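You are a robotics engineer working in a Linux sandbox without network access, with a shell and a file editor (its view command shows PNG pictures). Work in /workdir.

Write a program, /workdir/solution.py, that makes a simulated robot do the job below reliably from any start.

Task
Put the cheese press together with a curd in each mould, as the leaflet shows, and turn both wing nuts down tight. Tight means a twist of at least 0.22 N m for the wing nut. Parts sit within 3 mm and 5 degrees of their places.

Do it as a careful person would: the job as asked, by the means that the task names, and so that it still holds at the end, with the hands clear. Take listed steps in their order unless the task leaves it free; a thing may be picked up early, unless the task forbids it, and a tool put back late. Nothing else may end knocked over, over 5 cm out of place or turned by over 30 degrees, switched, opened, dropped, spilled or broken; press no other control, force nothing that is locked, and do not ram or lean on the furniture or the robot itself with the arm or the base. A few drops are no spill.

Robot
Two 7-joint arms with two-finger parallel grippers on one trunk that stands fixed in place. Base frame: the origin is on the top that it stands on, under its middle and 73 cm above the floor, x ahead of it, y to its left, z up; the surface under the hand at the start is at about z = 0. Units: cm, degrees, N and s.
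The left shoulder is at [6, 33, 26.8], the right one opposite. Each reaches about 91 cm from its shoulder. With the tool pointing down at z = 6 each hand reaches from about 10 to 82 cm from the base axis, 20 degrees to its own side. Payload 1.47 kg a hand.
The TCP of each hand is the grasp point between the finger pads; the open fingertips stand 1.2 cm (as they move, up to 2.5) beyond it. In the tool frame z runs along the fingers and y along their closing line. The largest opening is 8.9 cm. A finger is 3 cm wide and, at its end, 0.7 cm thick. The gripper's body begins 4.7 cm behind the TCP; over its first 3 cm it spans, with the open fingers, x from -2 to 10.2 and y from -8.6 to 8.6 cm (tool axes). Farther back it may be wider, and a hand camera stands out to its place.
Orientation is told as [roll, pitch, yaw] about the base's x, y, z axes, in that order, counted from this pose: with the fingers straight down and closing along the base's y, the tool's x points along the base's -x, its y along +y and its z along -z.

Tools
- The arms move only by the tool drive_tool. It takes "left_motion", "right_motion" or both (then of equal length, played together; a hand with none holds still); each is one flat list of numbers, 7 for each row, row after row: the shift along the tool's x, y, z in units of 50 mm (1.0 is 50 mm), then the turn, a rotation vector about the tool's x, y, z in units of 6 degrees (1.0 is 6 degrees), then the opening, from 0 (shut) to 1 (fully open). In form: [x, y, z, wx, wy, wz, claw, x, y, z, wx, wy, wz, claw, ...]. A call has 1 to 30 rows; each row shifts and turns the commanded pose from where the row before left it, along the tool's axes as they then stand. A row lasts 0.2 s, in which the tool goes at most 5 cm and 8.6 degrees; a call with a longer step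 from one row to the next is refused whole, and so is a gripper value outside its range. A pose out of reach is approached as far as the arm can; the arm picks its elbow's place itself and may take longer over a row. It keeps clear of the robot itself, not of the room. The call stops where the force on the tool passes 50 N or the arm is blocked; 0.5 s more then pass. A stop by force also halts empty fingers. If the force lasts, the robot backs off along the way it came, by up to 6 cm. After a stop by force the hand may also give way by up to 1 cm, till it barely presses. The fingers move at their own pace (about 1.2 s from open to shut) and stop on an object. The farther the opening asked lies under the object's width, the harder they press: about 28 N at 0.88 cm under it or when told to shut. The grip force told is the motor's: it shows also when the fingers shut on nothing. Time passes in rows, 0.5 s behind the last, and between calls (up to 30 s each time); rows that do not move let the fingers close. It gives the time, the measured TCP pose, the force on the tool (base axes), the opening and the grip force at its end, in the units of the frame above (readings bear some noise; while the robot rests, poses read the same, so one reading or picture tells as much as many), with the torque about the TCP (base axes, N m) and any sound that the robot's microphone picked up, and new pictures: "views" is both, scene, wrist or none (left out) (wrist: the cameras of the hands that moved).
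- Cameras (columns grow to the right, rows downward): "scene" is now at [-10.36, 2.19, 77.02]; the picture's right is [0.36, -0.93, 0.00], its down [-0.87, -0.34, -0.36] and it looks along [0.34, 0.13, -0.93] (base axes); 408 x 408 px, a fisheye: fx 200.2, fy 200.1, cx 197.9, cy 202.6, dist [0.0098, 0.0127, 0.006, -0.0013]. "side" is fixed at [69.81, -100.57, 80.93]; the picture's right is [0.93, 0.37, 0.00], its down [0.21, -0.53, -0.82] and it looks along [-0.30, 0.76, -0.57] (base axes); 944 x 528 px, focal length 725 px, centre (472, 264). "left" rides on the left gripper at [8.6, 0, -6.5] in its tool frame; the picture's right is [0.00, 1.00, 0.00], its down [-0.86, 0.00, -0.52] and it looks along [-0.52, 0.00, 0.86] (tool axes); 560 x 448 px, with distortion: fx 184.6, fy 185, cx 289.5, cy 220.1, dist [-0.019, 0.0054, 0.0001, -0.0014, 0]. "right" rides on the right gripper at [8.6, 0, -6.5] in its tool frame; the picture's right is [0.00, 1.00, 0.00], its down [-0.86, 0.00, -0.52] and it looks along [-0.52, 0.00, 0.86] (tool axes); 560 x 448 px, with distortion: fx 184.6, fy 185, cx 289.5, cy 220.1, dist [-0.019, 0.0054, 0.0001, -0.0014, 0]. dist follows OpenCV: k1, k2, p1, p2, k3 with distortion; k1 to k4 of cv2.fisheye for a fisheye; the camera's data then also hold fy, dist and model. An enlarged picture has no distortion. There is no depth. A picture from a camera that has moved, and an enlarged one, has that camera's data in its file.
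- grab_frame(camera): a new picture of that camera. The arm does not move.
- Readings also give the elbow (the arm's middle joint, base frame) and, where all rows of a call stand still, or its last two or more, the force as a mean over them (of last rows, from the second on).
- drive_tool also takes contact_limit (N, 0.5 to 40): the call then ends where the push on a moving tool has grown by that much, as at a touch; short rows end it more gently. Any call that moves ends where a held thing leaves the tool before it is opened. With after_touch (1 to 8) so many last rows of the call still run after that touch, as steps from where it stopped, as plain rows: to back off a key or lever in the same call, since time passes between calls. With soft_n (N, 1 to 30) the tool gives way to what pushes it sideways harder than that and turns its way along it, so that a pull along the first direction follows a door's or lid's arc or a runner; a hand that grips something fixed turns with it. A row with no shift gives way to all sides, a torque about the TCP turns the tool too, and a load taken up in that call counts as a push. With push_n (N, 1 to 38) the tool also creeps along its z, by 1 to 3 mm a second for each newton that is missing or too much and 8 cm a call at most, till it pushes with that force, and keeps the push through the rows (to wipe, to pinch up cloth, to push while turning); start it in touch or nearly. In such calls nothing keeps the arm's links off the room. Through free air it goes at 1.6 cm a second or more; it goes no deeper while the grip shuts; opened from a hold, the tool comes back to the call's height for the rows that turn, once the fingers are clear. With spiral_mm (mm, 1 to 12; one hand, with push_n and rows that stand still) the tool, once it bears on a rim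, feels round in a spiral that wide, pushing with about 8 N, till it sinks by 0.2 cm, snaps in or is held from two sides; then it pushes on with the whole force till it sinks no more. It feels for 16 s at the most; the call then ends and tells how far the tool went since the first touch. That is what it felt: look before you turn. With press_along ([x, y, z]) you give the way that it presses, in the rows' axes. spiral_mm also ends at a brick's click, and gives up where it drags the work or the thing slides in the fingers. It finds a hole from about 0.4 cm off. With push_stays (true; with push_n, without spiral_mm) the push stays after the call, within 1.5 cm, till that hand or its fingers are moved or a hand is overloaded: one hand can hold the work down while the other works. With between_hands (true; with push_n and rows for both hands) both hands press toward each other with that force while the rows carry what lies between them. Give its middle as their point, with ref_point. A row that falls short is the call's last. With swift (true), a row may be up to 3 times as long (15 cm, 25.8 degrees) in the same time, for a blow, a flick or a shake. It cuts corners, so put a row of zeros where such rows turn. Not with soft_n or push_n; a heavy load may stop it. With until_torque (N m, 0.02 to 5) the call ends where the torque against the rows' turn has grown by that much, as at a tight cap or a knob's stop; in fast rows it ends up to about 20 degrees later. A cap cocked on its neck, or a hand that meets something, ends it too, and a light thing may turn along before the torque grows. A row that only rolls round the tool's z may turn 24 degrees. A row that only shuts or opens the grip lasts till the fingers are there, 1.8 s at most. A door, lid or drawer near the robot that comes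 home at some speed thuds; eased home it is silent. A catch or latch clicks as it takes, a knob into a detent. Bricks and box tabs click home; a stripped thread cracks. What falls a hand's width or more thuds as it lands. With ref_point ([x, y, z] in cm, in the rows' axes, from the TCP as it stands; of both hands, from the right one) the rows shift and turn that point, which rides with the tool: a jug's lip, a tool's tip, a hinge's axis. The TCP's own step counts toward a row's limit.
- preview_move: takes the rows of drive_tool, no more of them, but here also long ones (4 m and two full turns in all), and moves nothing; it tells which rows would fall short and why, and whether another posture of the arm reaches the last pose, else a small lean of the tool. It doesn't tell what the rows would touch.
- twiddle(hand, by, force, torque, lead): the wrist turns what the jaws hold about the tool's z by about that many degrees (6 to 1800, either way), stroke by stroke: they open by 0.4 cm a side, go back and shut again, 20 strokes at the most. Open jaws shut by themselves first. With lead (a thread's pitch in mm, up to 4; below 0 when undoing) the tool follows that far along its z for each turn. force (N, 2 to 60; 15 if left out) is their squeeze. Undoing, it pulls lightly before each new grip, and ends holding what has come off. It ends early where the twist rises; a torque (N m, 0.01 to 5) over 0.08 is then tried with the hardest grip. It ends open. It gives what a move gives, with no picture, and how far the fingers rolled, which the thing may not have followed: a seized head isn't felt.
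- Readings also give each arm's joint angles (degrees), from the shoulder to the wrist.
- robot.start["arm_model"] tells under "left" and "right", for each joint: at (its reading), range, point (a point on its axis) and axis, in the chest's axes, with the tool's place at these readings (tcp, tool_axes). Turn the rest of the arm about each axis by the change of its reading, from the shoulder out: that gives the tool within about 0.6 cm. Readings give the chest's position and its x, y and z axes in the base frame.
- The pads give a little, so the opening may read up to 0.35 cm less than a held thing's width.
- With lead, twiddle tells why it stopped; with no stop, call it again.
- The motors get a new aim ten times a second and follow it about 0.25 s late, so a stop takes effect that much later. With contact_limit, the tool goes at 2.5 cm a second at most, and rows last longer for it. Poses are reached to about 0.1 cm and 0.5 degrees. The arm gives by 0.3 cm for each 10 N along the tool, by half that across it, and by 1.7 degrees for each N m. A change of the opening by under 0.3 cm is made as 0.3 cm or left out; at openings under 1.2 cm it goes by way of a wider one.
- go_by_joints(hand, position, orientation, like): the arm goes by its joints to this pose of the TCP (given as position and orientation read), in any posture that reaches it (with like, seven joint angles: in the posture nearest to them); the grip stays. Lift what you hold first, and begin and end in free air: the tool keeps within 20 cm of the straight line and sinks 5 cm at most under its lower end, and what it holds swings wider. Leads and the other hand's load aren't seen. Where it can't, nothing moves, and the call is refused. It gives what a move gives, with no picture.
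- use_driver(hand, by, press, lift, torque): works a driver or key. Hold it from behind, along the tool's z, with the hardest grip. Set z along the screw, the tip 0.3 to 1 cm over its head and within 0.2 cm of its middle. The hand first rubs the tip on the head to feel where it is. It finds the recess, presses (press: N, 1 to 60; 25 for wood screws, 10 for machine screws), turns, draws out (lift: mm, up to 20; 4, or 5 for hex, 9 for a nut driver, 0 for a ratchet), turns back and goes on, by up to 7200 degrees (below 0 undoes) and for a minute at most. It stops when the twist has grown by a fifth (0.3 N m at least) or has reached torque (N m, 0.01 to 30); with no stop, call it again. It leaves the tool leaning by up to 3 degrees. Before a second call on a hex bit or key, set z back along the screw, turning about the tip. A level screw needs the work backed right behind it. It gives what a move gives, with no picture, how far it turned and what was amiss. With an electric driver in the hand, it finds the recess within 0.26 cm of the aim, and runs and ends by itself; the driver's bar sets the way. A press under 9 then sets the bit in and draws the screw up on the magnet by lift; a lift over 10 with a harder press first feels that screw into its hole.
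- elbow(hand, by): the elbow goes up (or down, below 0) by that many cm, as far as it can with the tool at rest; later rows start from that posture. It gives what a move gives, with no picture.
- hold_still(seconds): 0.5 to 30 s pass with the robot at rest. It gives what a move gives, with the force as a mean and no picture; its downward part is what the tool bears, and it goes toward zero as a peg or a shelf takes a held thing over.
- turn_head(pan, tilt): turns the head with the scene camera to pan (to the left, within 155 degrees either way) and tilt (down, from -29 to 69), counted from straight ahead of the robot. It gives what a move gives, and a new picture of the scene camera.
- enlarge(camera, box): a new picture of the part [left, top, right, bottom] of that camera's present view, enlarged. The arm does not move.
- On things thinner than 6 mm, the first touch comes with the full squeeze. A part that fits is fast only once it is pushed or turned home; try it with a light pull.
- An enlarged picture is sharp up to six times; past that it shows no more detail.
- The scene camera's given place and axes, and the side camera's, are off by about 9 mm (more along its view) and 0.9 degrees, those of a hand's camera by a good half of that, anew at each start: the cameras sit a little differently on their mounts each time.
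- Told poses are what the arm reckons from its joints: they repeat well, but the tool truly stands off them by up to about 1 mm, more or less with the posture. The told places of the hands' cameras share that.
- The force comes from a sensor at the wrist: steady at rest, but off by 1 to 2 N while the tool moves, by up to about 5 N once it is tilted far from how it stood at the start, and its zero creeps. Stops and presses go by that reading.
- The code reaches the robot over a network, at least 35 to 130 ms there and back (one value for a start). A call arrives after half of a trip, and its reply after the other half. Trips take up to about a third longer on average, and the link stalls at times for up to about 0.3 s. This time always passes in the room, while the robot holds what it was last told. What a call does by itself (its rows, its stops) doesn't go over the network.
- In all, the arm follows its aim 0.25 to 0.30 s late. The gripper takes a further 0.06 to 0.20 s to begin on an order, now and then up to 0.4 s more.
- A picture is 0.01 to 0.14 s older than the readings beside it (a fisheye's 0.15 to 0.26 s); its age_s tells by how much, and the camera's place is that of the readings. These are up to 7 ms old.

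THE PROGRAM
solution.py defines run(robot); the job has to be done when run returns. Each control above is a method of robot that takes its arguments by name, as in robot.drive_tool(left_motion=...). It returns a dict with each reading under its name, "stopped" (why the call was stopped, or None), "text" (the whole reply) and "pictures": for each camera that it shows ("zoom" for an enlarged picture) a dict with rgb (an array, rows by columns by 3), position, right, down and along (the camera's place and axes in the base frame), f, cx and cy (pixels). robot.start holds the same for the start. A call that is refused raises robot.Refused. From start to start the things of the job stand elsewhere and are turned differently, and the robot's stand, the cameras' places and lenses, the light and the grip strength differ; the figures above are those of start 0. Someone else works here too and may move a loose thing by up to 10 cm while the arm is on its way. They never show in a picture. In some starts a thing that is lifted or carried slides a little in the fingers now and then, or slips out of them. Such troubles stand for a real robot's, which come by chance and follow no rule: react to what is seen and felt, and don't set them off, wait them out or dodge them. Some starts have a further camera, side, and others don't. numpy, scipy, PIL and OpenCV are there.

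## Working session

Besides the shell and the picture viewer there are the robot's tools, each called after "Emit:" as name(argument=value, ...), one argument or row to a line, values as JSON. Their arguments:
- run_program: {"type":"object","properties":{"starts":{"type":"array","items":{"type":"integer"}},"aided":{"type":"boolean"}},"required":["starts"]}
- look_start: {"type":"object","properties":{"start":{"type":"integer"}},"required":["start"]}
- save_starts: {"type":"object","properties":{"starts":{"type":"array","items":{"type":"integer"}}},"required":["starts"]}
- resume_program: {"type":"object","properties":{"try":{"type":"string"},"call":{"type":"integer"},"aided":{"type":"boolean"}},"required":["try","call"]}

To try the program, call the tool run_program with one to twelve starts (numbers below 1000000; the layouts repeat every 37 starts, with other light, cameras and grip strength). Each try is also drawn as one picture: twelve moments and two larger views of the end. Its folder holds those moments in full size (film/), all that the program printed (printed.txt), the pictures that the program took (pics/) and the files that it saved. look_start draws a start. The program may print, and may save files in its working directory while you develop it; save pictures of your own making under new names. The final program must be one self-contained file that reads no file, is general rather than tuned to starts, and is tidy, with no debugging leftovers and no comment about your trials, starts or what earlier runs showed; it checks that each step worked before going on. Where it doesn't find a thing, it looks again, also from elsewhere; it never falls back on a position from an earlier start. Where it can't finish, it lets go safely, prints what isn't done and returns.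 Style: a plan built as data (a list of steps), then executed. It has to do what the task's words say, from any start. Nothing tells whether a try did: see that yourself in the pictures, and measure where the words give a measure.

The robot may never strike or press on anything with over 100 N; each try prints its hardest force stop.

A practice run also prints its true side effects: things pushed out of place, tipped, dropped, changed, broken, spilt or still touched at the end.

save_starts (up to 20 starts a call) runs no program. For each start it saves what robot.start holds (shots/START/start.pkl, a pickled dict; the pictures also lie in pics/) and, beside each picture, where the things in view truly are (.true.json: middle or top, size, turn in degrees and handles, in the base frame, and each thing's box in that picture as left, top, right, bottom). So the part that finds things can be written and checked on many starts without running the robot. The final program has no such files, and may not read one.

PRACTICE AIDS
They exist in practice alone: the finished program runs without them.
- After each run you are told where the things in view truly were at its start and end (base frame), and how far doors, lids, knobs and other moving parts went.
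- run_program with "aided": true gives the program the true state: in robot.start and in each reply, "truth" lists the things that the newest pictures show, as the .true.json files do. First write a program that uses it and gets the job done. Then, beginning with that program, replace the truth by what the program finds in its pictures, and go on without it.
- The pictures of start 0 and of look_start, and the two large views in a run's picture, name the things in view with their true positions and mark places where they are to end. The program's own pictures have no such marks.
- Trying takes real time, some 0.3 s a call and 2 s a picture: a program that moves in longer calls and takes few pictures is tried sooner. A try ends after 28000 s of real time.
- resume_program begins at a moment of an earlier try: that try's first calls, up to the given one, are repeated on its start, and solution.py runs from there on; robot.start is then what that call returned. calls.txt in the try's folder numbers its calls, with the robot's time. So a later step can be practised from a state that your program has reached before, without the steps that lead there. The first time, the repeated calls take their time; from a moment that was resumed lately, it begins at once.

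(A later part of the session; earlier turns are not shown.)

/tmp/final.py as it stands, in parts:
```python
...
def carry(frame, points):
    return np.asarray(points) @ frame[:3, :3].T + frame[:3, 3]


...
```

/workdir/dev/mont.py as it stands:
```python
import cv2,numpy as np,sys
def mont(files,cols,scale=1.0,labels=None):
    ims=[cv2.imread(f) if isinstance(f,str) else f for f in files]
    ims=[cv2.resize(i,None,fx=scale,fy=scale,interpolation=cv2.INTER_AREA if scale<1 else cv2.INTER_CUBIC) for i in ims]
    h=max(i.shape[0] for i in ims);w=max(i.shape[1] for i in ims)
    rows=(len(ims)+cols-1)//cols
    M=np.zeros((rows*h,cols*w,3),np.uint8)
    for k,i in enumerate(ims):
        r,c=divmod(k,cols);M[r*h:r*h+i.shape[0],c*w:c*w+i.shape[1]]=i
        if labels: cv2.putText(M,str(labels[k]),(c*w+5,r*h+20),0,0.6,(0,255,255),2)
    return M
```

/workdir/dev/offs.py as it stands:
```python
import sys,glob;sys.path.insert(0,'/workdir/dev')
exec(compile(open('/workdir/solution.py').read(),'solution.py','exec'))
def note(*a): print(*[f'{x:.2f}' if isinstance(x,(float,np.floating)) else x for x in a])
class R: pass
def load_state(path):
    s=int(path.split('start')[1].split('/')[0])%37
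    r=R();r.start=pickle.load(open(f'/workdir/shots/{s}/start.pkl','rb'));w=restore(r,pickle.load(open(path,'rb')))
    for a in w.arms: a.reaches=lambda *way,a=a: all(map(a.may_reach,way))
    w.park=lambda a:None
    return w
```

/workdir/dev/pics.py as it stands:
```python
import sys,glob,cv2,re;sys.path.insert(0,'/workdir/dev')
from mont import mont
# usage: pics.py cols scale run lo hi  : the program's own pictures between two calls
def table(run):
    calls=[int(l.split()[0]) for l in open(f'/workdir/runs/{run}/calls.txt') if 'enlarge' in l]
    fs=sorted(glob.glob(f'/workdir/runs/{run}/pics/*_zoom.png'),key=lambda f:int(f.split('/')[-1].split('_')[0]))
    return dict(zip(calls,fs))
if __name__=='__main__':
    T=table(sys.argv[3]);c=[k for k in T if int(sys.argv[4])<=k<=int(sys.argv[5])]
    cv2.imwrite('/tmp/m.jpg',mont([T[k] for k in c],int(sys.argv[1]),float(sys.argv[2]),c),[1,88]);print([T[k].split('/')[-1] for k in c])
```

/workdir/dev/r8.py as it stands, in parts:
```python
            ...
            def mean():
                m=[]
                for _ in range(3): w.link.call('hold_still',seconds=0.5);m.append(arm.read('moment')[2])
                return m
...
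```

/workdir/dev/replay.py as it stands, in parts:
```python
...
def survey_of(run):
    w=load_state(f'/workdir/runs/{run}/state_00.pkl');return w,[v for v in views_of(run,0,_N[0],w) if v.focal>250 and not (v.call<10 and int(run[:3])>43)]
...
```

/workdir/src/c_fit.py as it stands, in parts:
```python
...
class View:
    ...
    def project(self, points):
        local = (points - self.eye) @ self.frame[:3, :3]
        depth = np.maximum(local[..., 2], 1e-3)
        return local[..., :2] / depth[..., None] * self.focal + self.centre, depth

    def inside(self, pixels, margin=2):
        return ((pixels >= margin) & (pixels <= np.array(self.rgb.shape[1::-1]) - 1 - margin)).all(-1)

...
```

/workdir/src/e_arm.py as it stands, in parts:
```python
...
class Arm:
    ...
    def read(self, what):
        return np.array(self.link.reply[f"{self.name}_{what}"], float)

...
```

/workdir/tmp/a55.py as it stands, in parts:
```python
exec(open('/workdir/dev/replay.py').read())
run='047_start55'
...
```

```bash
cd /workdir && cat src/e_arm.py
```

```text
# ---------------------------------------------------------------- arms

class Trouble(Exception):
    """Something did not go as planned; the step may be tried again."""


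class Lost(Trouble):
    """A thing has to be looked for, first near the place where it was last known."""

    def __init__(self, message, thing):
        super().__init__(message)
        self.kind, self.place = thing.kind, thing.middle


class Link:
    """The robot, and its newest readings."""

    def __init__(self, robot):
        self.robot, self.reply = robot, robot.start

    def call(self, control, **arguments):
        try:
            self.reply = getattr(self.robot, control)(**arguments)
        except self.robot.Refused as refusal:
            raise Trouble(f"{control} was refused: {refusal}") from refusal
        return self.reply["stopped"]


class Arm:
    """One arm with its gripper and camera.

    Its moves are laid out in coordinates of its own: distance and bearing from the shoulder, height,
    the tool's swing from the vertical (two numbers) and the wrist's twist.
    """

    TWIST_LIMIT = 155

    def __init__(self, link, name):
        self.link, self.name = link, name
        self.side = 1 if name == "left" else -1
        self.shoulder = np.array([6, 33 * self.side, 26.8])
        self.correction = np.eye(4)
        self.lens = link.robot.start["pictures"][name]
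        self.bias = View(self.lens, self.correction, self.side).tool[:3, 3] - self.read("position")
        self.aim, self.claw = self.pose, FULL_OPENING
        self.rest = self.frame(np.array([32, 55 * self.side, 38, 0, 0, 35 * self.side]))

    def read(self, what):
        return np.array(self.link.reply[f"{self.name}_{what}"], float)

    @property
    def pose(self):
        axes = Rotation.from_euler("xyz", self.read("orientation"), degrees=True).as_matrix() @ DOWN
        return pose(self.read("position") + self.bias, axes)

    @property
    def twist(self):
        return self.coordinates(self.aim)[5]

    def coordinates(self, frame):
        away = frame[:2, 3] - self.shoulder[:2]
        tilt = swing(Z, -frame[:3, 2])
        twist = wrap(heading(turn(-tilt) @ frame[:3, 0]) - heading(away))
        return np.array([np.hypot(*away), heading(away), frame[2, 3], tilt[0], tilt[1], twist])

    def frame(self, coordinates):
        distance, bearing, height, *tilt, twist = coordinates
        place = self.shoulder * [1, 1, 0] + turn(Z * bearing) @ X * distance + Z * height
        return pose(place, turn([*tilt, 0]) @ turn(Z * (bearing + twist + 180)) @ DOWN)

    def between(self, start, end, step, turn_step=8.0):
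        """The poses that lead from one pose to another; a long way bends round the shoulder."""
        first, last = self.coordinates(start), self.coordinates(end)
        if abs(first[5]) > self.TWIST_LIMIT + 10:
            wrist = self.side * self.read("joint angles")[6]
            first[5] = wrist + wrap(first[5] - wrist)
        if abs(last[5]) > self.TWIST_LIMIT + 10:
            last[5] = first[5] + wrap(last[5] - first[5])
        straight = np.linalg.norm(end[:3, 3] - start[:3, 3]) < 12

        def sample(count):
            shares = np.arange(count + 1) / count
            frames = np.array([self.frame(first + share * (last - first)) for share in shares])
            if straight:
                frames[:, :3, 3] = start[:3, 3] + np.outer(shares, end[:3, 3] - start[:3, 3])
            return frames

        shifts, turns = np.linalg.norm(differences(sample(10)).reshape(-1, 2, 3), axis=2).max(0)
        return list(sample(int(np.ceil(10.3 * max(shifts / step, turns / turn_step, 0.01))))[1:])

    def path(self, way, step, turn_step=8.0, pause=1):
        frames = [self.aim]
        for target in way:
            if not np.allclose(target, frames[-1], atol=1e-4):
                frames += [frames[-1]] * pause * (len(frames) > 1) + self.between(frames[-1], target, step, turn_step)
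        return frames

    def rows(self, frames, claw):
        steps = differences(np.array(frames)) / [5, 5, 5, 6, 6, 6]
        return {f"{self.name}_motion": np.c_[steps, np.full(len(steps), claw / FULL_OPENING)].ravel().tolist()}

    def reconciled(self, aim):
        """Rows count from the commanded pose, which is not told. Reckoned from the rows alone, it would drift."""
        error = turn_vector(self.pose[:3, :3] @ aim[:3, :3].T)
        return pose(self.pose[:3, 3], turn(0.3 * error) @ aim[:3, :3])

    def follow(self, frames, **options):
        """Drives along poses that begin with the present aim. Returns whether a touch asked for ended it."""
        for first in range(0, len(frames) - 1, 30):
            piece = frames[first:first + 31]
            stopped = self.link.call("drive_tool", **self.rows(piece, self.claw), **options)
            short = not alike(piece[-1], self.pose, 1.5, 6)
            self.aim = self.pose if stopped or short or "push_n" in options else self.reconciled(piece[-1])
            if stopped and options and "left the tool" not in stopped:
                return True
            if stopped or short and "push_n" not in options:
                raise Trouble(f"the {self.name} hand did not get there: {stopped or 'it fell short'}")
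        return False

    def move(self, *way, step=4.5, **options):
        return self.follow(self.path(way, step), **options)

    def roll(self, angle, step=23.0, **options):
        """Turns about the tool's own axis, clockwise as seen from above. Returns whether a twist ended it."""
        shares = np.linspace(0, 1, 1 + int(np.ceil(abs(angle) / step)))
        return self.follow([self.aim @ spin(Z * angle * share) for share in shares], **options)

    def grip(self, opening):
        self.claw = min(max(opening, 0), FULL_OPENING)
        for _ in range(2):
            with contextlib.suppress(Trouble):
                return self.follow([self.aim] * 2)

    def settle(self):
        """Waits for the fingers to come to rest: on a soft thing they work to and fro at first."""
        openings = []
        while len(openings) < 4 or np.ptp(openings[-4:]) > 0.13 and len(openings) < 14:
            self.link.call("hold_still", seconds=0.5)
            openings.append(self.read("opening"))

    def untangle(self):
        """Goes to rest by the joints, in the arm's natural posture."""
        angles = Rotation.from_matrix(self.rest[:3, :3] @ DOWN).as_euler("xyz", degrees=True)
        self.link.call("go_by_joints", hand=self.name, position=self.rest[:3, 3].tolist(), orientation=angles.tolist(),
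                       like=[-55, -35, 0, 125, 0, 90, 35])
        self.aim = self.pose

    def may_reach(self, frame):
        """A quick test that rules out poses beyond this arm, and those that would stretch it straight."""
        along = frame[:3, 2]
        flange = frame[:3, 3] - 24.7 * along - self.shoulder
        outward = unit(flange * [1, 1, 0])
        wrist = flange - 7.6 * unit(outward - along * (outward @ along))
        distance, bearing, *_, twist = self.coordinates(frame)
        return (abs(twist) <= self.TWIST_LIMIT and np.hypot(*flange[:2]) > 17 and np.linalg.norm(wrist) < 62.5
                and distance > 8 and abs(bearing) < 125)

    def forearm(self, frame):
        """Points along the wrist and the forearm, and the room that they need, for the arm picks its elbow's place."""
        along = frame[:3, 2]
        flange = frame[:3, 3] - 24.7 * along
        inward = unit(self.shoulder + 10 * Z - flange)
        wrist = flange + 7.6 * unit(inward - along * (inward @ along))
        return wrist + np.outer((0, 7, 14, 21), inward), np.array([3.5, 3, 2.5, 2.5]) + 3.5 * np.hypot(*along[:2])

    def reaches(self, *way):
        if not all(map(self.may_reach, way)):
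            return False
        for coarseness in (1, 2, 4, 8):
            frames = self.path(way, 8 * coarseness, 20 * coarseness, pause=0)
            if len(frames) <= 31:
                break
        if len(frames) < 2:
            return True
        try:
            return "fall short" not in self.link.robot.preview_move(**self.rows(frames, self.claw))["text"]
        except self.link.robot.Refused:
            return False

    def viewpoint(self, target, bearing, down, distance, above=15):
        """The tool pose that has the camera look at a target, which then shows above the picture's middle."""
        axes = turn(Z * bearing) @ turn(Y * (down - 58.9 - above)) @ DOWN
        eye = target - distance * turn(Z * bearing) @ turn(Y * down) @ X
        return pose(eye - axes @ CAMERA[:3, 3], axes)

    def picture(self, points):
        """An enlarged picture that takes in these points, as far as the camera does, once the arm has come to rest."""
        self.link.call("hold_still", seconds=0.5)
        local = carry(inverse(self.pose @ CAMERA @ self.correction), points)
        pixels = local[:, :2] / np.maximum(local[:, 2:], 0.5) * self.lens["f"] + [self.lens["cx"], self.lens["cy"]]
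        limit = np.array(self.lens["rgb"].shape[1::-1])
        low, high = np.clip(pixels.min(0), 0, limit), np.clip(pixels.max(0), 0, limit)
        half = limit * np.clip(((high - low) / limit).max() / 2, 1 / 12, 0.49)
        middle = np.clip((low + high) / 2, half, limit - half)
        reply = self.link.robot.enlarge(camera=self.name, box=np.r_[middle - half, middle + half].tolist())
        view = View(reply["pictures"]["zoom"], self.correction, self.side)
        view.hand = [(hand_model(round(float(self.read("opening")), 1))[0], view.tool, 0.12)]
        return view
```

```bash
cd /workdir && ls runs/047_start46/film; grep -a "things" runs/047_start46/out.txt | sed -n '1,8p' | cut -c1-400; python3 dev/pics.py 3 0.8 047_start46 680 698
```

```text
00_0s.png
01_80s.png
02_262s.png
03_506s.png
04_861s.png
05_1184s.png
06_1796s.png
07_2457s.png
08_3025s.png
09_3535s.png
10_4344s.png
11_4834s.png
 109.0 #89 things [('base', [35.5, 4.1, 10.2], 0)]
 109.0 #89 things [('pan', [25.9, 34.4, 2.0], 0), ('mould holder', [38.7, 34.4, 2.7], 0), ('guide bar', [23.4, 4.1, 1.7], 0), ('press bar', [47.4, 4.1, 1.9], 0), ('mould', [16.6, -25.2, 3.7], 11), ('mould', [15.1, -13.4, 3.2], 0), ('mould', [18.2, -36.9, 3.9], 16), ('curd', [33.1, -17.9, 3.1], 0), ('curd', [35.3, -27.0, 3.1], 0), ('curd', [33.1, -34.9, 3.1], 0), ('plunger', [41.4, -17.9, 4.6], 0),
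 109.0 #89 things [('pan', [25.9, 34.4, 2.0], 0), ('mould holder', [38.7, 34.4, 2.7], 0), ('guide bar', [23.4, 4.1, 1.7], 0), ('press bar', [47.4, 4.1, 1.9], 0), ('mould', [16.6, -25.2, 3.7], 11), ('mould', [15.1, -13.4, 3.2], 0), ('mould', [18.2, -36.9, 3.9], 16), ('curd', [33.1, -17.9, 3.1], 0), ('curd', [35.3, -27.0, 3.1], 0), ('curd', [33.1, -34.9, 3.1], 0), ('plunger', [41.4, -17.9, 4.6], 0),
 387.0 #262 things [('guide bar', [23.4, 4.1, 1.7], 0), ('press bar', [47.4, 4.1, 1.9], 0), ('curd', [33.1, -17.9, 3.1], 0), ('curd', [33.1, -34.9, 3.1], 0), ('plunger', [41.4, -17.9, 4.6], 0), ('plunger', [43.4, -41.0, 4.2], 19), ('plunger', [43.2, -29.4, 4.6], 0), ('spacer', [45.8, 30.2, 5.0], 0), ('spacer', [47.9, 25.4, 5.0], 0), ('wing nut', [48.7, -21.9, 2.1], 0), ('wing nut', [53.1, -29.1, 0
 912.6 #663 things [('wing nut', [46.2, -27.9, 1.9], 89)]
 961.3 #698 things []
1064.0 #777 things []
1090.1 #793 things []
['737_zoom.png', '741_zoom.png', '746_zoom.png', '750_zoom.png']
```

View /tmp/m.jpg

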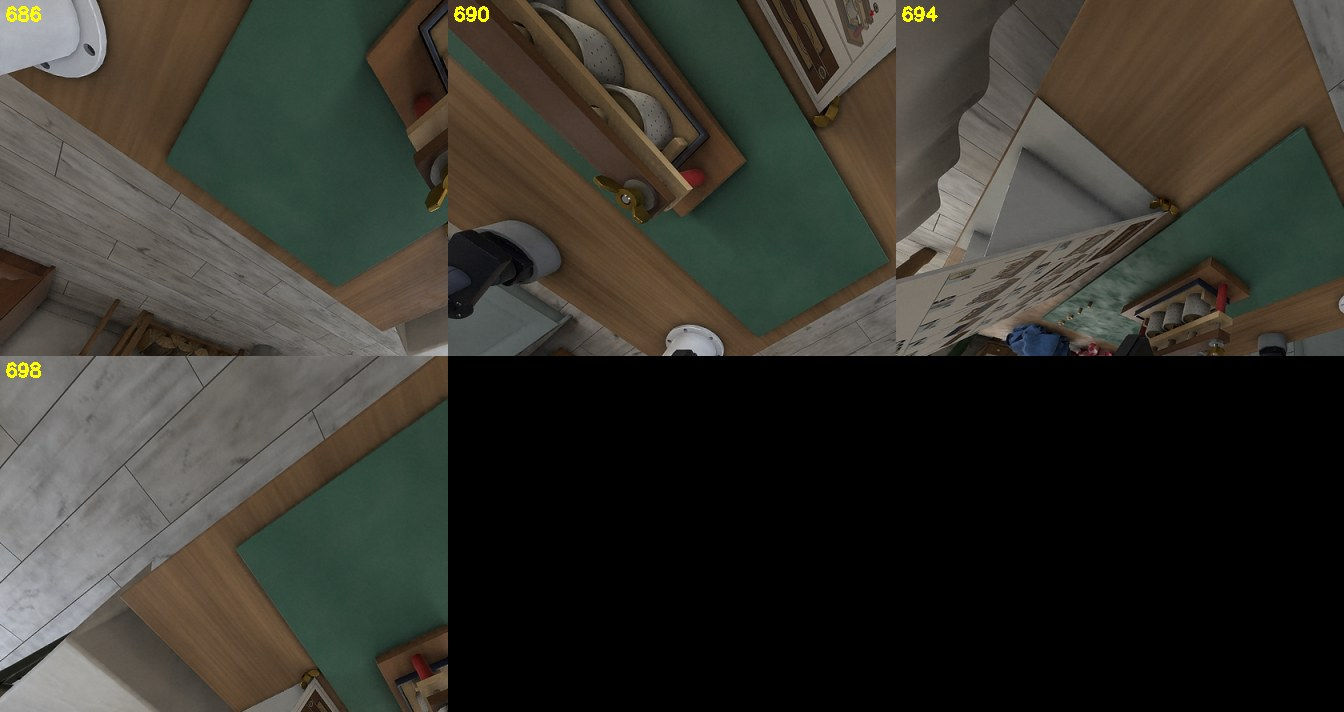

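```bash
cd /workdir && sed -n '/===== t679/,/===== t879/p' runs/047_start46/out.txt | grep -a detect | cut -c1-200 | head -20; cat src/f_grasp.py
```

```text
 961.3 #698   detect wing nut (0.53 n87 [ 53 -15   0] 70) (0.41 n225 [ 53 -15   1] 88) (0.38 n284 [ 53 -15   1] 44) (0.37 n255 [ 53 -14   1] 135)
 961.3 #698   detect wing nut (0.59 n66 [ 32 -47  19] 38) (0.48 n88 [ 33 -48  19] 112) (0.47 n106 [ 34 -48  18] 141) (0.45 n106 [ 34 -48  18] 141)
 961.3 #698   detect wing nut (0.52 n78 [ 27 -45  21] 25) (0.40 n74 [ 29 -51  18] 105) (0.39 n79 [ 37 -47  19] 124) (0.37 n78 [ 36 -46  19] 101)
 961.3 #698   detect wing nut (0.57 n67 [ 31 -43  20] 33) (0.42 n55 [ 35 -45  19] 38) (0.42 n72 [ 34 -45  19] 58) (0.42 n75 [ 27 -42  22] 27)
1064.0 #777   detect wing nut (0.34 n329 [ 53 -15   0] 63) (0.32 n540 [ 53 -15   1] 61) (0.30 n521 [ 52 -14   1] 113) (0.25 n582 [ 53 -15   1] 79)
1064.0 #777   detect wing nut (0.25 n326 [52 -3  0] 60) (0.24 n461 [53 -2  0] 38) (0.23 n404 [52 -4  0] 50) (0.22 n443 [53 -4  0] 39)
1064.0 #777   detect wing nut (0.15 n567 [ 20 -34   3] 173) (0.15 n579 [ 19 -12   0] 33) (0.14 n576 [ 20 -36   0] 7) (0.14 n571 [ 20 -35   1] 46)
1064.0 #777   detect wing nut (0.17 n581 [ 19 -10  -1] 25) (0.16 n566 [ 19 -30  -1] 16) (0.16 n589 [ 19 -13   0] 33) (0.15 n579 [ 20 -10   2] 167)
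1090.1 #793   detect wing nut (0.16 n313 [ 36 -40   2] 161) (0.16 n321 [ 35 -40   1] 102) (0.16 n319 [ 37 -39   0] 16) (0.15 n311 [ 36 -40   2] 59)
1090.1 #793   detect wing nut (0.16 n393 [ 42 -40   0] 42) (0.16 n381 [ 48 -40   0] 24) (0.15 n330 [ 42 -40   1] 56) (0.14 n330 [ 42 -40   2] 56)
1090.1 #793   detect wing nut (0.22 n85 [ 65 -57  21] 86) (0.18 n385 [ 47 -40   0] 32) (0.17 n391 [ 47 -40   0] 30) (0.16 n295 [ 34 -40   1] 129)
1090.1 #793   detect wing nut (0.16 n281 [ 33 -40   0] 27) (0.14 n238 [ 35 -40   1] 52) (0.13 n296 [ 32 -40   1] 53) (0.13 n332 [ 51 -40   1] 58)
1114.5 #810   detect wing nut (0.22 n370 [ 19 -37  -1] 27) (0.20 n348 [ 19 -37   1] 83) (0.18 n367 [ 20 -37   3] 179) (0.17 n336 [ 20 -38   0] 39)
1114.5 #810   detect wing nut (0.35 n157 [ 38 -60  19] 154) (0.26 n124 [ 36 -60  19] 98) (0.22 n252 [ 20 -33   0] 21) (0.19 n374 [ 25 -40   0] 35)
1114.5 #810   detect wing nut (0.31 n126 [ 37 -61  18] 57) (0.28 n119 [ 37 -60  17] 23) (0.23 n252 [ 20 -33   0] 18) (0.20 n235 [ 19 -33   2] 115)
1114.5 #810   detect wing nut (0.21 n237 [ 20 -33   0] 37) (0.19 n283 [ 19 -33   1] 64) (0.19 n228 [ 19 -33   1] 112) (0.19 n265 [ 20 -33   0] 11)
1143.2 #827   detect wing nut (0.31 n247 [ 19 -32   2] 154) (0.29 n253 [ 18 -32   2] 65) (0.28 n281 [ 19 -33  -1] 12) (0.26 n171 [ 19 -31   0] 62)
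1143.2 #827   detect wing nut (0.29 n243 [ 19 -32   4] 149) (0.26 n399 [ 19 -12  -1] 13) (0.25 n216 [ 18 -30   5] 126) (0.23 n189 [ 19 -31   1] 92)
1143.2 #827   detect wing nut (0.27 n215 [ 19 -35   0] 46) (0.27 n385 [19 -9  0] 28) (0.25 n326 [ 19 -22   1] 43) (0.23 n399 [ 19 -14  -1] 12)
1143.2 #827   detect wing nut (0.24 n400 [ 19 -11  -1] 16) (0.23 n365 [ 19 -20   0] 37) (0.22 n382 [ 19 -11   0] 28) (0.22 n382 [ 19 -12   1] 125)


# ---------------------------------------------------------------- choosing a grasp

STANDOFF = 9.0          # how far behind a grasp the hand stops to look
HOVER = 3.2             # how far above its place a held part is lined up
RELEASE_SLACK = 0.45    # how far each finger opens to let go


def raised(frame, height):
    return pose(Z * height) @ frame


def backed(frame, distance):
    return frame @ pose(-Z * distance)


def nearest(arms, place):
    return min(arms, key=lambda arm: np.linalg.norm(place - arm.shoulder))


class Bench:
    """What is known to be on the table."""

    def __init__(self, mat):
        self.mat = Thing(MAT, mat)
        self.fixtures = [Thing(LEAFLET, mat), Thing(MAST, pose()), *(Thing(COLUMN, pose((6, y, 0))) for y in (33, -33))]
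        self.things = []

    def loose(self, kind):
        return [thing for thing in self.things if thing.kind is kind and not thing.placed]

    def missing(self, kind):
        return kind.count - sum(thing.kind is kind for thing in self.things)

    def besides(self, *left_out):
        return [thing for thing in self.things + self.fixtures if thing not in left_out]

    def gap(self, points, room, obstacles):
        """The smallest gap, up to 2 cm, between points that need some room and the obstacles."""
        room = np.broadcast_to(room, points.shape[:-1]).ravel()
        points = points.reshape(-1, 3)
        near_low, near_high = points - room[:, None] - 2, points + room[:, None] + 2
        lowest, highest, smallest = near_low.min(0), near_high.max(0), 2.0
        for thing in obstacles:
            corners = carry(thing.pose, thing.kind.shape.corners)
            low, high = corners.min(0), corners.max(0)
            if (lowest < high).all() and (highest > low).all():
                near = ((near_low < high) & (near_high > low)).all(1)
                smallest = min(smallest, (thing.distance(points[near]) - room[near]).min(initial=2))
        return smallest

    def hand_gap(self, frames, opening, obstacles):
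        """The same for the hand in some poses; below zero also if it would touch the mat or the table."""
        _, points, room = hand_model(round(opening, 1))
        points = np.array([carry(frame, points) for frame in frames])
        if (points[0, :, 2] - room - floor_under(self.mat, points[0])).min() < 0.07:
            return -1.0
        return self.gap(points, room, obstacles)

    def arm_clears(self, arm, *frames):
        """Whether the wrist and the forearm behind a leaning hand keep clear of the press."""
        press = [thing for thing in self.things if thing.placed]
        return all(self.gap(*arm.forearm(frame), press) > 0 for frame in frames if lean(frame) < 165)

    def allows(self, arm, *frames):
        return all(map(arm.may_reach, frames)) and self.arm_clears(arm, *frames)

    def overhang(self, points):
        """How far points lie past where the table must reach: under the robot, and a little beyond the mat's ends."""
        past_mat = np.abs(carry(inverse(self.mat.pose), points)[:, 0]) - MAT_HALF[0]
        return max(0, np.minimum(np.abs(points[:, 1]) - 38, past_mat - 1.5).max())

    def free_spots(self, thing, near):
        """Upright poses on the mat with room all round, the ones nearest a place first."""
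        shape, others, spots = thing.kind.shape, self.besides(thing), []
        needed, wanted, angles = (2, 5, (0, 90)) if thing.kind.long else (5, 12, (0,))
        around = circle(needed, 0.5)
        for x, y, angle in itertools.product(np.arange(-38, 39, 2.0), np.arange(-13.5, 14, 1.5), angles):
            spot = self.mat.pose @ pose((x, y, MAT_TOP), turn(Z * angle))
            if (floor_under(self.mat, carry(spot, np.r_[0.9 * shape.corners, around])).all()
                    and self.gap(carry(spot, np.r_[shape.probes[1], around]), 0, others) > 1):
                open_air = min(other.distance(spot[None, :3, 3] + Z)[0] for other in others)
                spots.append((np.linalg.norm(spot[:3, 3] - near) - 3 * min(open_air, wanted), spot))
        chosen = []
        for _, spot in sorted(spots, key=lambda entry: entry[0]):
            if all(np.linalg.norm(spot[:3, 3] - other[:3, 3]) > 7 for other in chosen):
                chosen.append(spot)
        return chosen[:3]


@dataclass
class Goal:
    """Where a part is to go."""
    pose: np.ndarray
    rise: float = 6.0       # it comes down from this far above
    drop: float = 0.6       # it may be let go this far above
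    lean: float = 62.0      # the hand may lean this far
    turns: tuple = ()       # the ways in which it may be turned there, if not just those onto itself
    final: bool = False     # it is the part's place in the press


def standing(kind, spot):
    """The goal of standing on a spot, facing any way. A squat part may be let go tilted, as it rocks upright."""
    corners = kind.shape.corners
    foot = corners[corners[:, 2] < 0.05, 1].max()
    axis = spin(kind.pinches[0].frame)[:3, 1]
    rim = pose(np.cross(axis, Z) * foot)
    tilted = rim @ spin(axis * 30) @ inverse(rim)
    turns = [spin(Z * angle) for angle in range(0, 360, 180 if kind.long else 15)]
    squat = foot > 0.65 * kind.shape.middle[2] and not kind.long
    return Goal(spot, turns=(*turns, *(one @ tilted for one in turns if squat)))


@dataclass
class Grasp:
    cost: float
    arm: Arm
    thing: Thing
    pinch: Pinch
    hold: np.ndarray        # the part's pose in the tool frame
    opening: float
    taken: np.ndarray       # the turn onto itself by which the part's pose is counted when it is taken...
    put: np.ndarray         # ... and the turn of the goal by which it is put down
    drop: float
    origin: np.ndarray = None   # where the tool took it

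    @property
    def tool(self):
        """The tool's pose when it closes on the part."""
        return self.thing.pose @ unrolling(self.thing.pose, self.pinch.askew) @ self.taken @ inverse(self.hold)


@functools.cache
def holds(kind):
    """The ways to hold a part, cheapest first: (cost, pinch, the tool's pose in the part's frame)."""
    found, abouts = [], (0,) if kind.round else (0, 180)
    for rank, pinch in enumerate(kind.pinches):
        for pitch in {sign * pitch for pitch in pinch.pitches for sign in (-1, 1)}:
            asides = (0, -pinch.aside, pinch.aside) if 30 < abs(pitch) <= 120 else (0,)
            for (order, depth), about, aside in itertools.product(enumerate(pinch.depths), abouts, asides):
                tool = (pose(pinch.middle) @ spin(pinch.frame) @ spin(Z * about) @ spin(Y * pitch)
                        @ pose(axes=DOWN) @ pose((aside, 0, depth - fingertip(pinch.width))))
                if kind.shape.distance(carry(tool, hand_model(round(pinch.width + 0.3, 1))[1])).min() > -0.04:
                    found.append((2 * rank + 0.06 * abs(pitch) + 0.6 * order + 0.5 * abs(aside), pinch, tool))
    return sorted(found, key=lambda entry: entry[0])


def symmetries(kind, frame):
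    """The turns of a part onto itself that are worth trying, if it stands so."""
    level = heading(frame[2, :2]) if kind.round and lean(frame) > 2 else 0
    any_way = kind.round and lean(frame) < 60
    turns = [spin(Z * (level + angle)) for angle in range(0, 360, 15 if any_way else 180)]
    if kind.flips and lean(frame) > 45:
        turns += [one @ turned_over(kind) for one in turns]
    return turns


def unrolling(frame, limit):
    """The turn about its z, up to a limit, that makes a lying part's x level."""
    roll = wrap(2 * heading((frame[2, 1], frame[2, 0]))) / 2 if 45 < lean(frame) < 135 else 0
    return spin(-Z * np.clip(roll, -limit, limit))


def posture_cost(arm, tool):
    distance, *_, tilt_x, tilt_y, twist = arm.coordinates(tool)
    folded = max(0, 25 - arm.coordinates(backed(tool, 24.7))[0])
    stretched = max(0, distance - 40)
    return 0.03 * np.hypot(tilt_x, tilt_y) + 0.6 * (twist / 150) ** 4 + (stretched / 16) ** 2 + (folded / 6) ** 2


def ways_to_take(bench, arms, thing, pinch, tool):
    """For each arm, the ways in which it can close on a part with this hold: (cost, symmetry, opening)."""
    ways, others = {arm: [] for arm in arms}, bench.besides(thing)
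    if pinch.scoops and pinch.askew and np.ptp(floor_under(bench.mat, carry(thing.pose, thing.kind.shape.corners))):
        return ways     # over the mat's edge it would roll away from the fingers
    for symmetry in symmetries(thing.kind, thing.pose):
        at = thing.pose @ unrolling(thing.pose, pinch.askew) @ symmetry @ tool
        able = [arm for arm in arms if lean(at) > 118 and bench.allows(arm, at, backed(at, STANDOFF))]
        if not able or bench.hand_gap([at], pinch.width, others) < 0.05:
            continue
        for slack in (0.9, 0.5):
            opening = min(pinch.width + 2 * slack, FULL_OPENING)
            approach = [backed(at, distance) for distance in (0, 1.2, 3, 6, STANDOFF)]
            gap = bench.hand_gap(approach, opening, others)
            if gap > 0.15 and bench.hand_gap(approach[:2], opening, [thing]) > 0.1:
                # Cloths and other clutter lie beside the mat, so the hand keeps to it where it can.
                off_mat = max(0, MAT.shape.distance(carry(inverse(bench.mat.pose), backed(at, 2)[:3, 3]) * [1, 1, 0]))
                cost = 2 * max(0, 1.2 - gap) + 0.9 - slack + 2 * abs(at[2, 1]) + 0.4 * off_mat
                for arm in able:
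                    ways[arm].append((cost + posture_cost(arm, at), symmetry, opening))
                break
    return ways


def ways_to_put(bench, arms, thing, pinch, tool, goal):
    """For each arm, the ways in which it can leave a part at a goal: (cost, symmetry, drop)."""
    ways, others = {arm: [] for arm in arms}, bench.besides(thing)
    opening = min(pinch.width + 2 * RELEASE_SLACK, FULL_OPENING)
    widths, drops = (pinch.width, opening), np.r_[np.arange(0, goal.drop, 0.15), goal.drop]
    limit = 20 if pinch.makeshift else goal.lean
    for symmetry in goal.turns or symmetries(thing.kind, goal.pose):
        at = goal.pose @ symmetry @ tool
        able = [arm for arm in arms if lean(at) > 180 - limit and bench.allows(arm, at, raised(at, goal.rise))]
        if not able or bench.hand_gap([raised(at, goal.drop)], opening, others) < 0.12:
            continue
        drop = next((drop for drop in drops
                     if all(bench.hand_gap([raised(at, drop)], width, others) > 0.12 for width in widths)), None)
        if drop is not None:
            gap = bench.hand_gap([raised(at, drop + up) for up in (1.2, 3, 5, 7.5, 10, 13)], opening, others)
            for arm in able if gap > 0.2 else ():
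                cost = posture_cost(arm, at) + 2 * max(0, 1.2 - gap) + 1.5 * drop / (goal.drop + 0.1)
                ways[arm].append((cost + 30 * (1 - abs(symmetry[2, 2])), symmetry, drop))
    return ways


def on_its_side(kind, spot, bearing, roll=0):
    """A part laid on a spot, with its top toward a bearing."""
    frame = pose(spot[:3, 3], turn(Z * (bearing + 90)) @ turn(X * 90) @ turn(Z * roll)) @ pose(-kind.shape.middle)
    return raised(frame, spot[2, 3] - carry(frame, kind.shape.corners)[:, 2].min())


def grasps(bench, arms, thing, goal):
    """Grasps that bring a thing to a goal without a collision, cheapest first."""
    found = []
    for base_cost, pinch, tool in holds(thing.kind):
        found.sort(key=lambda grasp: grasp.cost)
        while found and found[0].cost < base_cost + 2.5:
            yield found.pop(0)
        if goal.final and pinch.makeshift:
            continue
        takes = ways_to_take(bench, arms, thing, pinch, tool)
        able = [arm for arm in arms if takes[arm]]
        puts = ways_to_put(bench, able, thing, pinch, tool, goal) if able else {}
        for arm in able:
            pairs = []
            for (take_cost, taken, opening), (put_cost, put, drop) in itertools.product(takes[arm], puts[arm]):
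                twist = wrap(heading((thing.pose @ taken)[:3, 1]) - heading((goal.pose @ put)[:3, 1]))
                pairs.append(Grasp(base_cost + take_cost + put_cost + abs(twist) / 400, arm, thing, pinch,
                                   inverse(tool), opening, taken, put, drop))
            found += sorted(pairs, key=lambda grasp: grasp.cost)[:12:4]
    yield from sorted(found, key=lambda grasp: grasp.cost)


def can_move(bench, arms, thing, goal, supposed, frame):
    """Whether a hand could bring a thing to a goal, if it or another thing lay in this pose."""
    present, supposed.pose = supposed.pose, frame
    found = any(grasps(bench, arms, thing, goal))
    supposed.pose = present
    return found


def waypoints(bench, arms, spots):
    """(thing, goal) pairs that lay a thing where it can be stood up, or else a nut so that it rolls flat."""
    for (thing, spot), aside in itertools.product(spots, (45, -45, 0, 90, -90)):
        arm = nearest(arms, spot[:3, 3])
        laid = on_its_side(thing.kind, spot, heading(arm.shoulder - spot[:3, 3]) + aside)
        if not thing.kind.long and can_move(bench, [arm], thing, standing(thing.kind, spot), thing, laid):
            yield thing, Goal(laid, drop=0.15 if thing.kind is NUT else 0.6)
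    for roll, (thing, spot), bearing in itertools.product((35, -35, 55, -55), spots, (180, 90, -90, 0)):
        if thing.kind is NUT and abs(thing.pose[2, 0]) > 0.4:
            yield thing, Goal(on_its_side(NUT, spot, bearing, roll), drop=0.3)


def clearings(bench, arms, things, goal):
    """(neighbour, goal) pairs that set a loose neighbour a little aside, so that one of these things can be taken."""
    for distance, thing, other in itertools.product((2, 4), things, bench.things):
        body = carry(other.pose, other.kind.shape.probes[2])
        if other.placed or other is thing or lean(other.pose) > 2 or thing.distance(body).min() > 3:
            continue
        for shift in circle(distance, 0, count=12):
            frame = pose(shift) @ other.pose
            if (floor_under(bench.mat, frame[:3, 3] + circle(2.5, 0)).all() and frame[2, 3] > MAT_TOP / 2
                    and bench.gap(body + shift, 0, bench.besides(other)) > 0.8
                    and can_move(bench, arms, thing, goal, other, frame)):
                yield other, Goal(frame)


def pushes(bench, arms, thing, goal):
    """Ways to push a thing into the open with the shut fingers: (cost, arm, the tool's first pose, its last)."""
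    kind, others = thing.kind, bench.besides(thing)
    body = carry(thing.pose, np.r_[kind.shape.corners, kind.shape.probes[2]])
    on_mat = body[:, 2].min() > MAT_TOP / 2
    bearings = heading(thing.pose[:3, 0]) + np.array([0, 180]) if kind.long else np.arange(0, 360, 15)
    for bearing, distance in itertools.product(bearings, (4, 9, 14, 19) if kind.long else (4,)):
        along, across = (turn(Z * bearing) @ axis for axis in (X, Y))
        past_edge = (np.abs(carry(inverse(bench.mat.pose), body + distance * along))[:, :2] - MAT_HALF).max(1)
        room = -past_edge.max() if on_mat else past_edge.min()
        gap = bench.gap(body + np.outer((distance / 2, distance), along)[:, None], 0, others)
        if kind.long:
            pushed = pose(distance * along) @ thing.pose
            fit = room > -3 and gap > -0.2 and can_move(bench, arms, thing, replace(goal, final=False), thing, pushed)
        else:
            fit = room > 0 and gap > 0.2 and past_edge.mean() < 8
        if not fit or bench.overhang(body + distance * along) > bench.overhang(body):
            continue
        behind = thing.middle + along * (((body - thing.middle) @ along).min() - 1.4)
        track = behind + np.outer(np.linspace(0, distance + 0.75, 2 + distance), along)
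        swept = track + np.outer((1.6, -1.6), across)[:, None] - 0.8 * along
        track[:, 2] = max(floor_under(bench.mat, swept).max() + 0.2, body[:, 2].max() - 1.2) + fingertip(0)
        steadiness = min(np.ptp(body @ across) / np.ptp(body @ along), 3)
        for arm, side in itertools.product(arms, (-90, 90)):
            frames = [pose(place, turn(Z * (bearing + side)) @ DOWN) for place in track]
            down = [raised(frames[0], height) for height in (3, 6, STANDOFF)]
            if (arm.may_reach(frames[0]) and arm.may_reach(frames[-1])
                    and bench.hand_gap(frames + down, 0, others) > 0.1
                    and bench.hand_gap(frames[:1] + down, 0, [thing]) > 0.1):
                cost = posture_cost(arm, frames[0]) + distance / 4 - min(room, 3) - gap - 0.5 * steadiness
                yield cost, arm, frames[0], frames[-1]
```

```bash
cd /workdir && cat src/b_kit.py
```

```text
# ---------------------------------------------------------------- the kit and the hand
# A part's origin is the middle of its underside; its x runs along its length.

RODS, MOULDS = (-14.2, 14.2), (0.0, -6.7, 6.7)
BASE_TOP, RECESS_FLOOR, ROD_TOP = 2.55, 2.1, 18.45
PLAIN_TIP = 1.1         # how far a nut slides onto a rod before the thread takes it
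LEAD = 0.125            # how far it goes down in one turn
HUB = 1.72              # the diameter of a nut's hub
WING_LAG = 21           # by how much the wings trail the pads that hold the hub
ROUND_THE_WINGS = 5.8   # the opening at which the fingers pass round a nut
FLOOR = 0.4             # thickness of the pan's and the moulds' floors
STEMS_TOP = RECESS_FLOOR + 2 * FLOOR + 4.2 + 7.2
NUT_SEAT = STEMS_TOP + 1.8 + 0.5
MAT_HALF, MAT_TOP = (43, 16), 1.0
DOWN = np.diag([-1.0, 1.0, -1.0])
FULL_OPENING = 8.9


def slab(half_x, half_y, height, holes=()):
    return box((-half_x, half_x), (-half_y, half_y), (0, height), holes)


def base_shape():
    recess = box((-11.9, 11.9), (-5.17, 5.17), (RECESS_FLOOR, 4))
    return Shape([slab(16.5, 6.5, BASE_TOP, [recess]), *(drum(0.4, BASE_TOP, ROD_TOP - 0.1, x) for x in RODS)],
                 [rectangle(16.5, 6.5, BASE_TOP), rectangle(16.5, 6.5, 0), rectangle(11.9, 5.17, BASE_TOP)],
                 [(radius, z, x) for x in RODS for radius, z in ((0.3, ROD_TOP), (0.4, ROD_TOP - 0.15))],
                 [(0.4, 8, ROD_TOP - 0.15, x) for x in RODS])


def pan_shape():
    return Shape([slab(11.75, 5, 2, [box((-11.45, 11.45), (-4.7, 4.7), (FLOOR, 3))])],
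                 [rectangle(11.75, 5, 2), rectangle(11.75, 5, 0), rectangle(11.45, 4.7, 2)])


def holder_shape():
    tabs = (-10.68, 10.68)
    return Shape([slab(11.25, 4.5, 1, [drum(3, -1, 2, x) for x in MOULDS]),
                  *(box((x - 0.45, x + 0.45), (-2.5, 2.5), (1, 3.4)) for x in tabs)],
                 [rectangle(11.25, 4.5, 1), rectangle(11.25, 4.5, 0), *(rectangle(0.4, 2.45, 3.3, x) for x in tabs)],
                 [(3, z, x) for x in MOULDS for z in (0, 1)])


def bar_shape(half_width, height, holes):
    return Shape([slab(16, half_width, height, [drum(radius, -1, height + 1, x) for radius, x in holes])],
                 [rectangle(16, half_width, z) for z in (0, height)],
                 [(radius, z, x) for radius, x in holes for z in (0, height)])


def tube_shape(radius, bore, height, floor=-1.0, step=0.4):
    rings = [(radius, 0, 0), (radius, height, 0), (bore, height, 0)] + [(bore, 0, 0)] * (floor < 0)
    return Shape([drum(radius, 0, height, 0, [drum(bore, floor, height + 1)])], [], rings,
                 [(radius, 0, height, 0)], step)


def curd_shape(flattened=1.0):
    profile = (2, 0.02), (2.35, 0.4), (2.35, 3.8), (2, 4.18)
    rings = [circle(radius, z, count=32) * [1, flattened, 1] for radius, z in profile]
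    return Shape([Convex(np.vstack(rings))], rings, [], [(2.35 * flattened, 0.4, 3.8, 0)], 0.4)


def plunger_shape():
    return Shape([drum(2.45, 0, 1.4), Convex(np.r_[circle(0.8, 1.4), circle(0.8, 6.8), circle(0.5, 7.2)])], [],
                 [(2.45, 0.1, 0), (2.45, 1.4, 0), (0.8, 6.8, 0), (0.5, 7.2, 0)],
                 [(2.45, 0.1, 1.4, 0), (0.8, 2.2, 6.8, 0)], 0.4)


def nut_shape():
    wing = np.array([(0.75, 0.24), (1.81, 0.52), (2.3, 1.32), (2.2, 2.2), (1.51, 2.28), (0.75, 1.28)])
    faces = [[np.c_[side * wing[:, 0], np.full(6, y), wing[:, 1]] for y in (-0.13, 0.13)] for side in (-1, 1)]
    return Shape([drum(0.86, 0, 1.23, 0, [drum(0.41, -1, 2)]), *(Convex(np.vstack(pair)) for pair in faces)],
                 faces[0] + faces[1], [(radius, z, 0) for radius in (0.86, 0.41) for z in (0, 1.23)],
                 [(0.86, 0, 1.23, 0)], 0.2)


@dataclass(frozen=True)
class Pinch:
    """A place to take a part by. Unless frame turns it, the hand comes from above and closes along the part's y."""
    middle: tuple
    width: float
    depths: tuple                       # how far past the middle the fingertips may go, best first
    pitches: tuple = (0,)               # how far the hand may lean about the closing line
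    frame: tuple = (0, 0, 0)
    squeeze: float = 1.0                # how far under the width the fingers are told to close
    aside: float = 0.95                 # how far off the pads' middle a leaning hand may take it
    askew: float = 0.0                  # how far a lying part may be rolled out of line with the fingers
    scoops: bool = False                # the fingertips have to close right on the surface
    makeshift: bool = False             # only good for shifting the part to where it can be taken better


@dataclass(frozen=True, eq=False)
class Kind:
    name: str
    shape: Shape
    colour: str = ""
    count: int = 1
    pinches: tuple = ()
    round: bool = False                 # the same however it is turned about its z
    flips: bool = False                 # the same upside down
    drop: float = 0.0                   # how far above its seat it may be let go
    squeezed: Shape = None              # its shape between the fingers, if it is soft

    @property
    def long(self):
        return self.shape.reach > 10


def bar_pinches(width, height):
    """By the middle; else nearer an end, or by what stands above the mat if the bar lies right beside it."""
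    middle = Pinch((0, 0, height / 2), width, (height / 2 - 0.27, 0.05, -0.2))
    upper_edges = replace(middle, depths=(height / 2 - MAT_TOP - 0.13,), scoops=True)
    others = (middle, 3.5), (middle, 6.5), (middle, 9), (upper_edges, 0), (upper_edges, 5), (middle, 11.5)
    return middle, *(replace(pinch, middle=(x, 0, height / 2), makeshift=True) for pinch, x in others)


ANY_PITCH = (0, 15, 30, 45, 57)
LENGTHWISE, ENDWISE = (0, 0, 90), (90, 0, 0)
MAT = Kind("mat", Shape([slab(*MAT_HALF, MAT_TOP)], [rectangle(*MAT_HALF, MAT_TOP)], step=1.0))
BASE = Kind("base", base_shape(), "brown")
PAN = Kind("pan", pan_shape(), "blue", 1, (Pinch((0, 4.85, 1.4), 0.3, (0.75, 0.4)),), drop=0.4)
HOLDER = Kind("mould holder", holder_shape(), "pale", 1,
              (Pinch((0, 0, 0.6), 8.0, (0.3,), frame=LENGTHWISE), Pinch((3.35, 0, 0.6), 1.3, (0.3,), frame=LENGTHWISE)))
MOULD = Kind("mould", tube_shape(2.9, 2.6, 6.5, FLOOR), "grey", 3,
             (Pinch((0, 0, 4.8), 5.8, (1.2, 0.5), ANY_PITCH), Pinch((0, 0, 2.5), 5.8, (0.8,), (90, 135))), True)
CURD = Kind("curd", curd_shape(), "cream", 3, (Pinch((0, 0, 3.2), 4.7, (0.5,), ANY_PITCH, squeeze=0.65),),
            True, True, 3.9, curd_shape(0.91))
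PLUNGER = Kind("plunger", plunger_shape(), "pale", 3,
               (Pinch((0, 0, 5.5), 1.6, (1.0, 0.4), ANY_PITCH), Pinch((0, 0, 4.2), 1.6, (0.7, 0.3), (75, 90, 105))),
               True)
SPACER = Kind("spacer", tube_shape(1.0, 0.45, 8), "red", 2,
              (Pinch((0, 0, 7), 2.0, (0.9, 0.3), ANY_PITCH), Pinch((0, 0, 4.5), 2.0, (0.7, 0.3), (33, 45, 57, 90))),
              True, True, 3.6)
GUIDE_BAR = Kind("guide bar", bar_shape(2.0, 1.4, [(0.47, x) for x in RODS] + [(0.95, x) for x in MOULDS]), "pale", 1,
                 bar_pinches(4.0, 1.4), flips=True)
PRESS_BAR = Kind("press bar", bar_shape(1.6, 1.8, [(0.47, x) for x in RODS]), "dark", 1,
                 bar_pinches(3.2, 1.8), flips=True)
WASHER = Kind("washer", tube_shape(1.4, 0.45, 0.5, step=0.25), "grey", 2,
              (Pinch((0, 0, 0.25), 2.8, (0.5, 0.13), (0, 15)), Pinch((0.6, 0, 0.25), 2.8, (0.13,))), True, True, 0.9)
BY_THE_WING_TIPS = Pinch((0, 0, 1.4), 4.6, (0.9, 0.6), (0, 135), LENGTHWISE)
OFF_THE_SURFACE = Pinch((0, 0, 1.4), 4.6, (0.72, 0.55, 0.4), (90, 120), LENGTHWISE, aside=0.6, askew=21, scoops=True)
BY_TOP_AND_FOOT = Pinch((0, 0, 1.14), 2.28, (0.72, 0.55), (0,), ENDWISE, askew=21)
BY_THE_HUB_FACES = Pinch((0, -0.55, 0.615), 1.23, (0.3,), (0,), ENDWISE, makeshift=True)
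BY_ONE_WING = Pinch((1.75, 0, 1.4), 0.3, (0.7,), (33, 45, 57, 90))
NUT = Kind("wing nut", nut_shape(), "brass", 2,
           (BY_THE_WING_TIPS, OFF_THE_SURFACE, BY_TOP_AND_FOOT, BY_THE_HUB_FACES, BY_ONE_WING))
PARTS = (PAN, HOLDER, GUIDE_BAR, PRESS_BAR, MOULD, CURD, PLUNGER, SPACER, NUT, WASHER)

# To keep clear of: the arms' columns, the head's mast, the idle hand, and the leaflet's stand (in the mat's frame).
COLUMN = Kind("column", Shape([drum(6.8, 0, 22)]))
MAST = Kind("mast", Shape([drum(5.6, 0, 4), box((-4.5, 4.5), (-4, 4), (0, 11)), box((-10, 7.5), (-2.7, 2.7), (5, 13)),
                           Convex(np.r_[rectangle(2, 2, 12), rectangle(2, 2, 62, -14)])]))
IDLE_HAND = Kind("hand", Shape([drum(12, -3, 35)]))
LEAFLET = Kind("leaflet", Shape([Convex([(x, y, z) for x in (-20, 24)
                                         for y, z in ((-17.3, 0), (-40, 0), (-32.7, 27))])]))

CAMERA = pose((8.6, 0, -6.5), turn(Y * -31.13) @ turn(Z * 90))
FINGER_ENDS = Shape([box((-1.2, 1.2), (4.6 * side, 5 * side), (-2, 1)) for side in (-1, 1)],
                    [np.array(path) * [1, side, 1] for side in (-1, 1)
                     for path in ([(1.53, 5.17, -0.3), (1.53, 5.17, 1.14), (1.53, 4.7, 1.14)],
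                                  [(1.2, 4.44, 1.12), (-1.35, 4.44, 1.12), (-1.35, 4.44, -2)])], step=0.12)


def fingertip(opening):
    """How far beyond the TCP the fingers end; they swing on links."""
    return np.sqrt(5.5 ** 2 - (opening / 2 - 0.9) ** 2) - 3.0


def block_surface(near, far, step):
    """Points all over the block between two rectangles (x from, x to, y from, y to, z)."""
    sizes = np.maximum(near[1] - near[0], far[1] - far[0]), max(near[3] - near[2], far[3] - far[2]), near[4] - far[4]
    grid = np.array(list(itertools.product(*(np.linspace(0, 1, 1 + int(np.ceil(size / step))) for size in sizes))))
    u, v, w = grid[((grid == 0) | (grid == 1)).any(1)].T
    x0, x1, y0, y1, z = (np.outer(1 - w, near) + np.outer(w, far)).T
    return np.c_[x0 + u * (x1 - x0), y0 + v * (y1 - y0), z]


@functools.cache
def hand_model(opening):
    """The gripper in its tool frame: its shape, points on it, and the room that each point needs."""
    pad, tip = opening / 2, fingertip(opening)
    elbow = 4.8 + 0.85 * pad
    finger = [((-1.5, 1.5, pad, pad + 0.65, tip), (-1.5, 1.5, pad, pad + 0.65, tip - 3.8), 0.5, 0.0),
              ((-1, 1, pad, pad + 1.25, tip - 1.4), (-1.3, 1.3, pad, pad + 1.6, tip - 4.3), 0.7, 0.1),
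              ((-0.8, 0.8, pad, pad + 2, tip - 4), (-0.8, 0.8, 2, elbow, -6), 0.7, 0.3),
              ((-0.8, 0.8, 4, elbow, -6), (-0.8, 0.8, 4, 5, -9), 0.7, 0.3)]
    blocks = [(block_surface(near, far, step) * [1, side, 1], room) for near, far, step, room in finger
              for side in (-1, 1)]
    blocks += [(block_surface(near, far, 0.9), 0.4) for near, far in (
        ((-2, 2.7, -5.1, 5.1, -4.7), (-3.75, 3.75, -5.1, 5.1, -15)),
        ((-5.5, -3, -1.6, 1.6, -7.5), (-5.5, -3, -1.6, 1.6, -11.5)))]
    shape = Shape([Convex(points) for points, _ in blocks])
    blocks += [(block_surface((7.2, 10.9, -1.5, 1.5, -5.4), (3, 10.9, -1.5, 1.5, -12), 0.9), 0.4),
               (np.outer(np.arange(-18, -29, -2), Z), 5.5)]
    return shape, np.vstack([points for points, _ in blocks]), np.concatenate([[room] * len(p) for p, room in blocks])
```

```bash
cd /workdir; cat > tmp/leaf.py <<'EOF'
exec(open('/workdir/dev/replay.py').read())
ims=[]
for run in sys.argv[1:]:
    w,V=survey_of(run)
    mat=w.bench.mat.pose
    # plan view of the table plane z=0 from each view, median
    g=np.stack(np.meshgrid(np.arange(-34,34,0.125),np.arange(-8,-48,-0.125),0.0,indexing='xy'),-1)[:,:,0]
    P=carry(mat,g.reshape(-1,3)).reshape(g.shape)
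    best=sorted(V,key=lambda v:-v.inside(v.project(P)[0]).mean())[:2]
    row=[]
    for v in best:
        im=cv2.remap(v.rgb[...,::-1],np.float32(v.project(P)[0]),None,cv2.INTER_LINEAR)
        for x in (-20,24): cv2.line(im,(int((x+34)*8),0),(int((x+34)*8),320),(0,0,255),1)
        for y in (-17.3,-40): cv2.line(im,(0,int((-8-y)*8)),(600,int((-8-y)*8)),(0,0,255),1)
        cv2.putText(im,run,(3,14),0,.5,(0,255,255),1);row.append(im)
    ims.append(np.hstack(row))
cv2.imwrite('/tmp/m.jpg',np.vstack(ims))
EOF
python3 tmp/leaf.py 047_start46 047_start41 047_start55 047_start59
```

```text
(no output)
```

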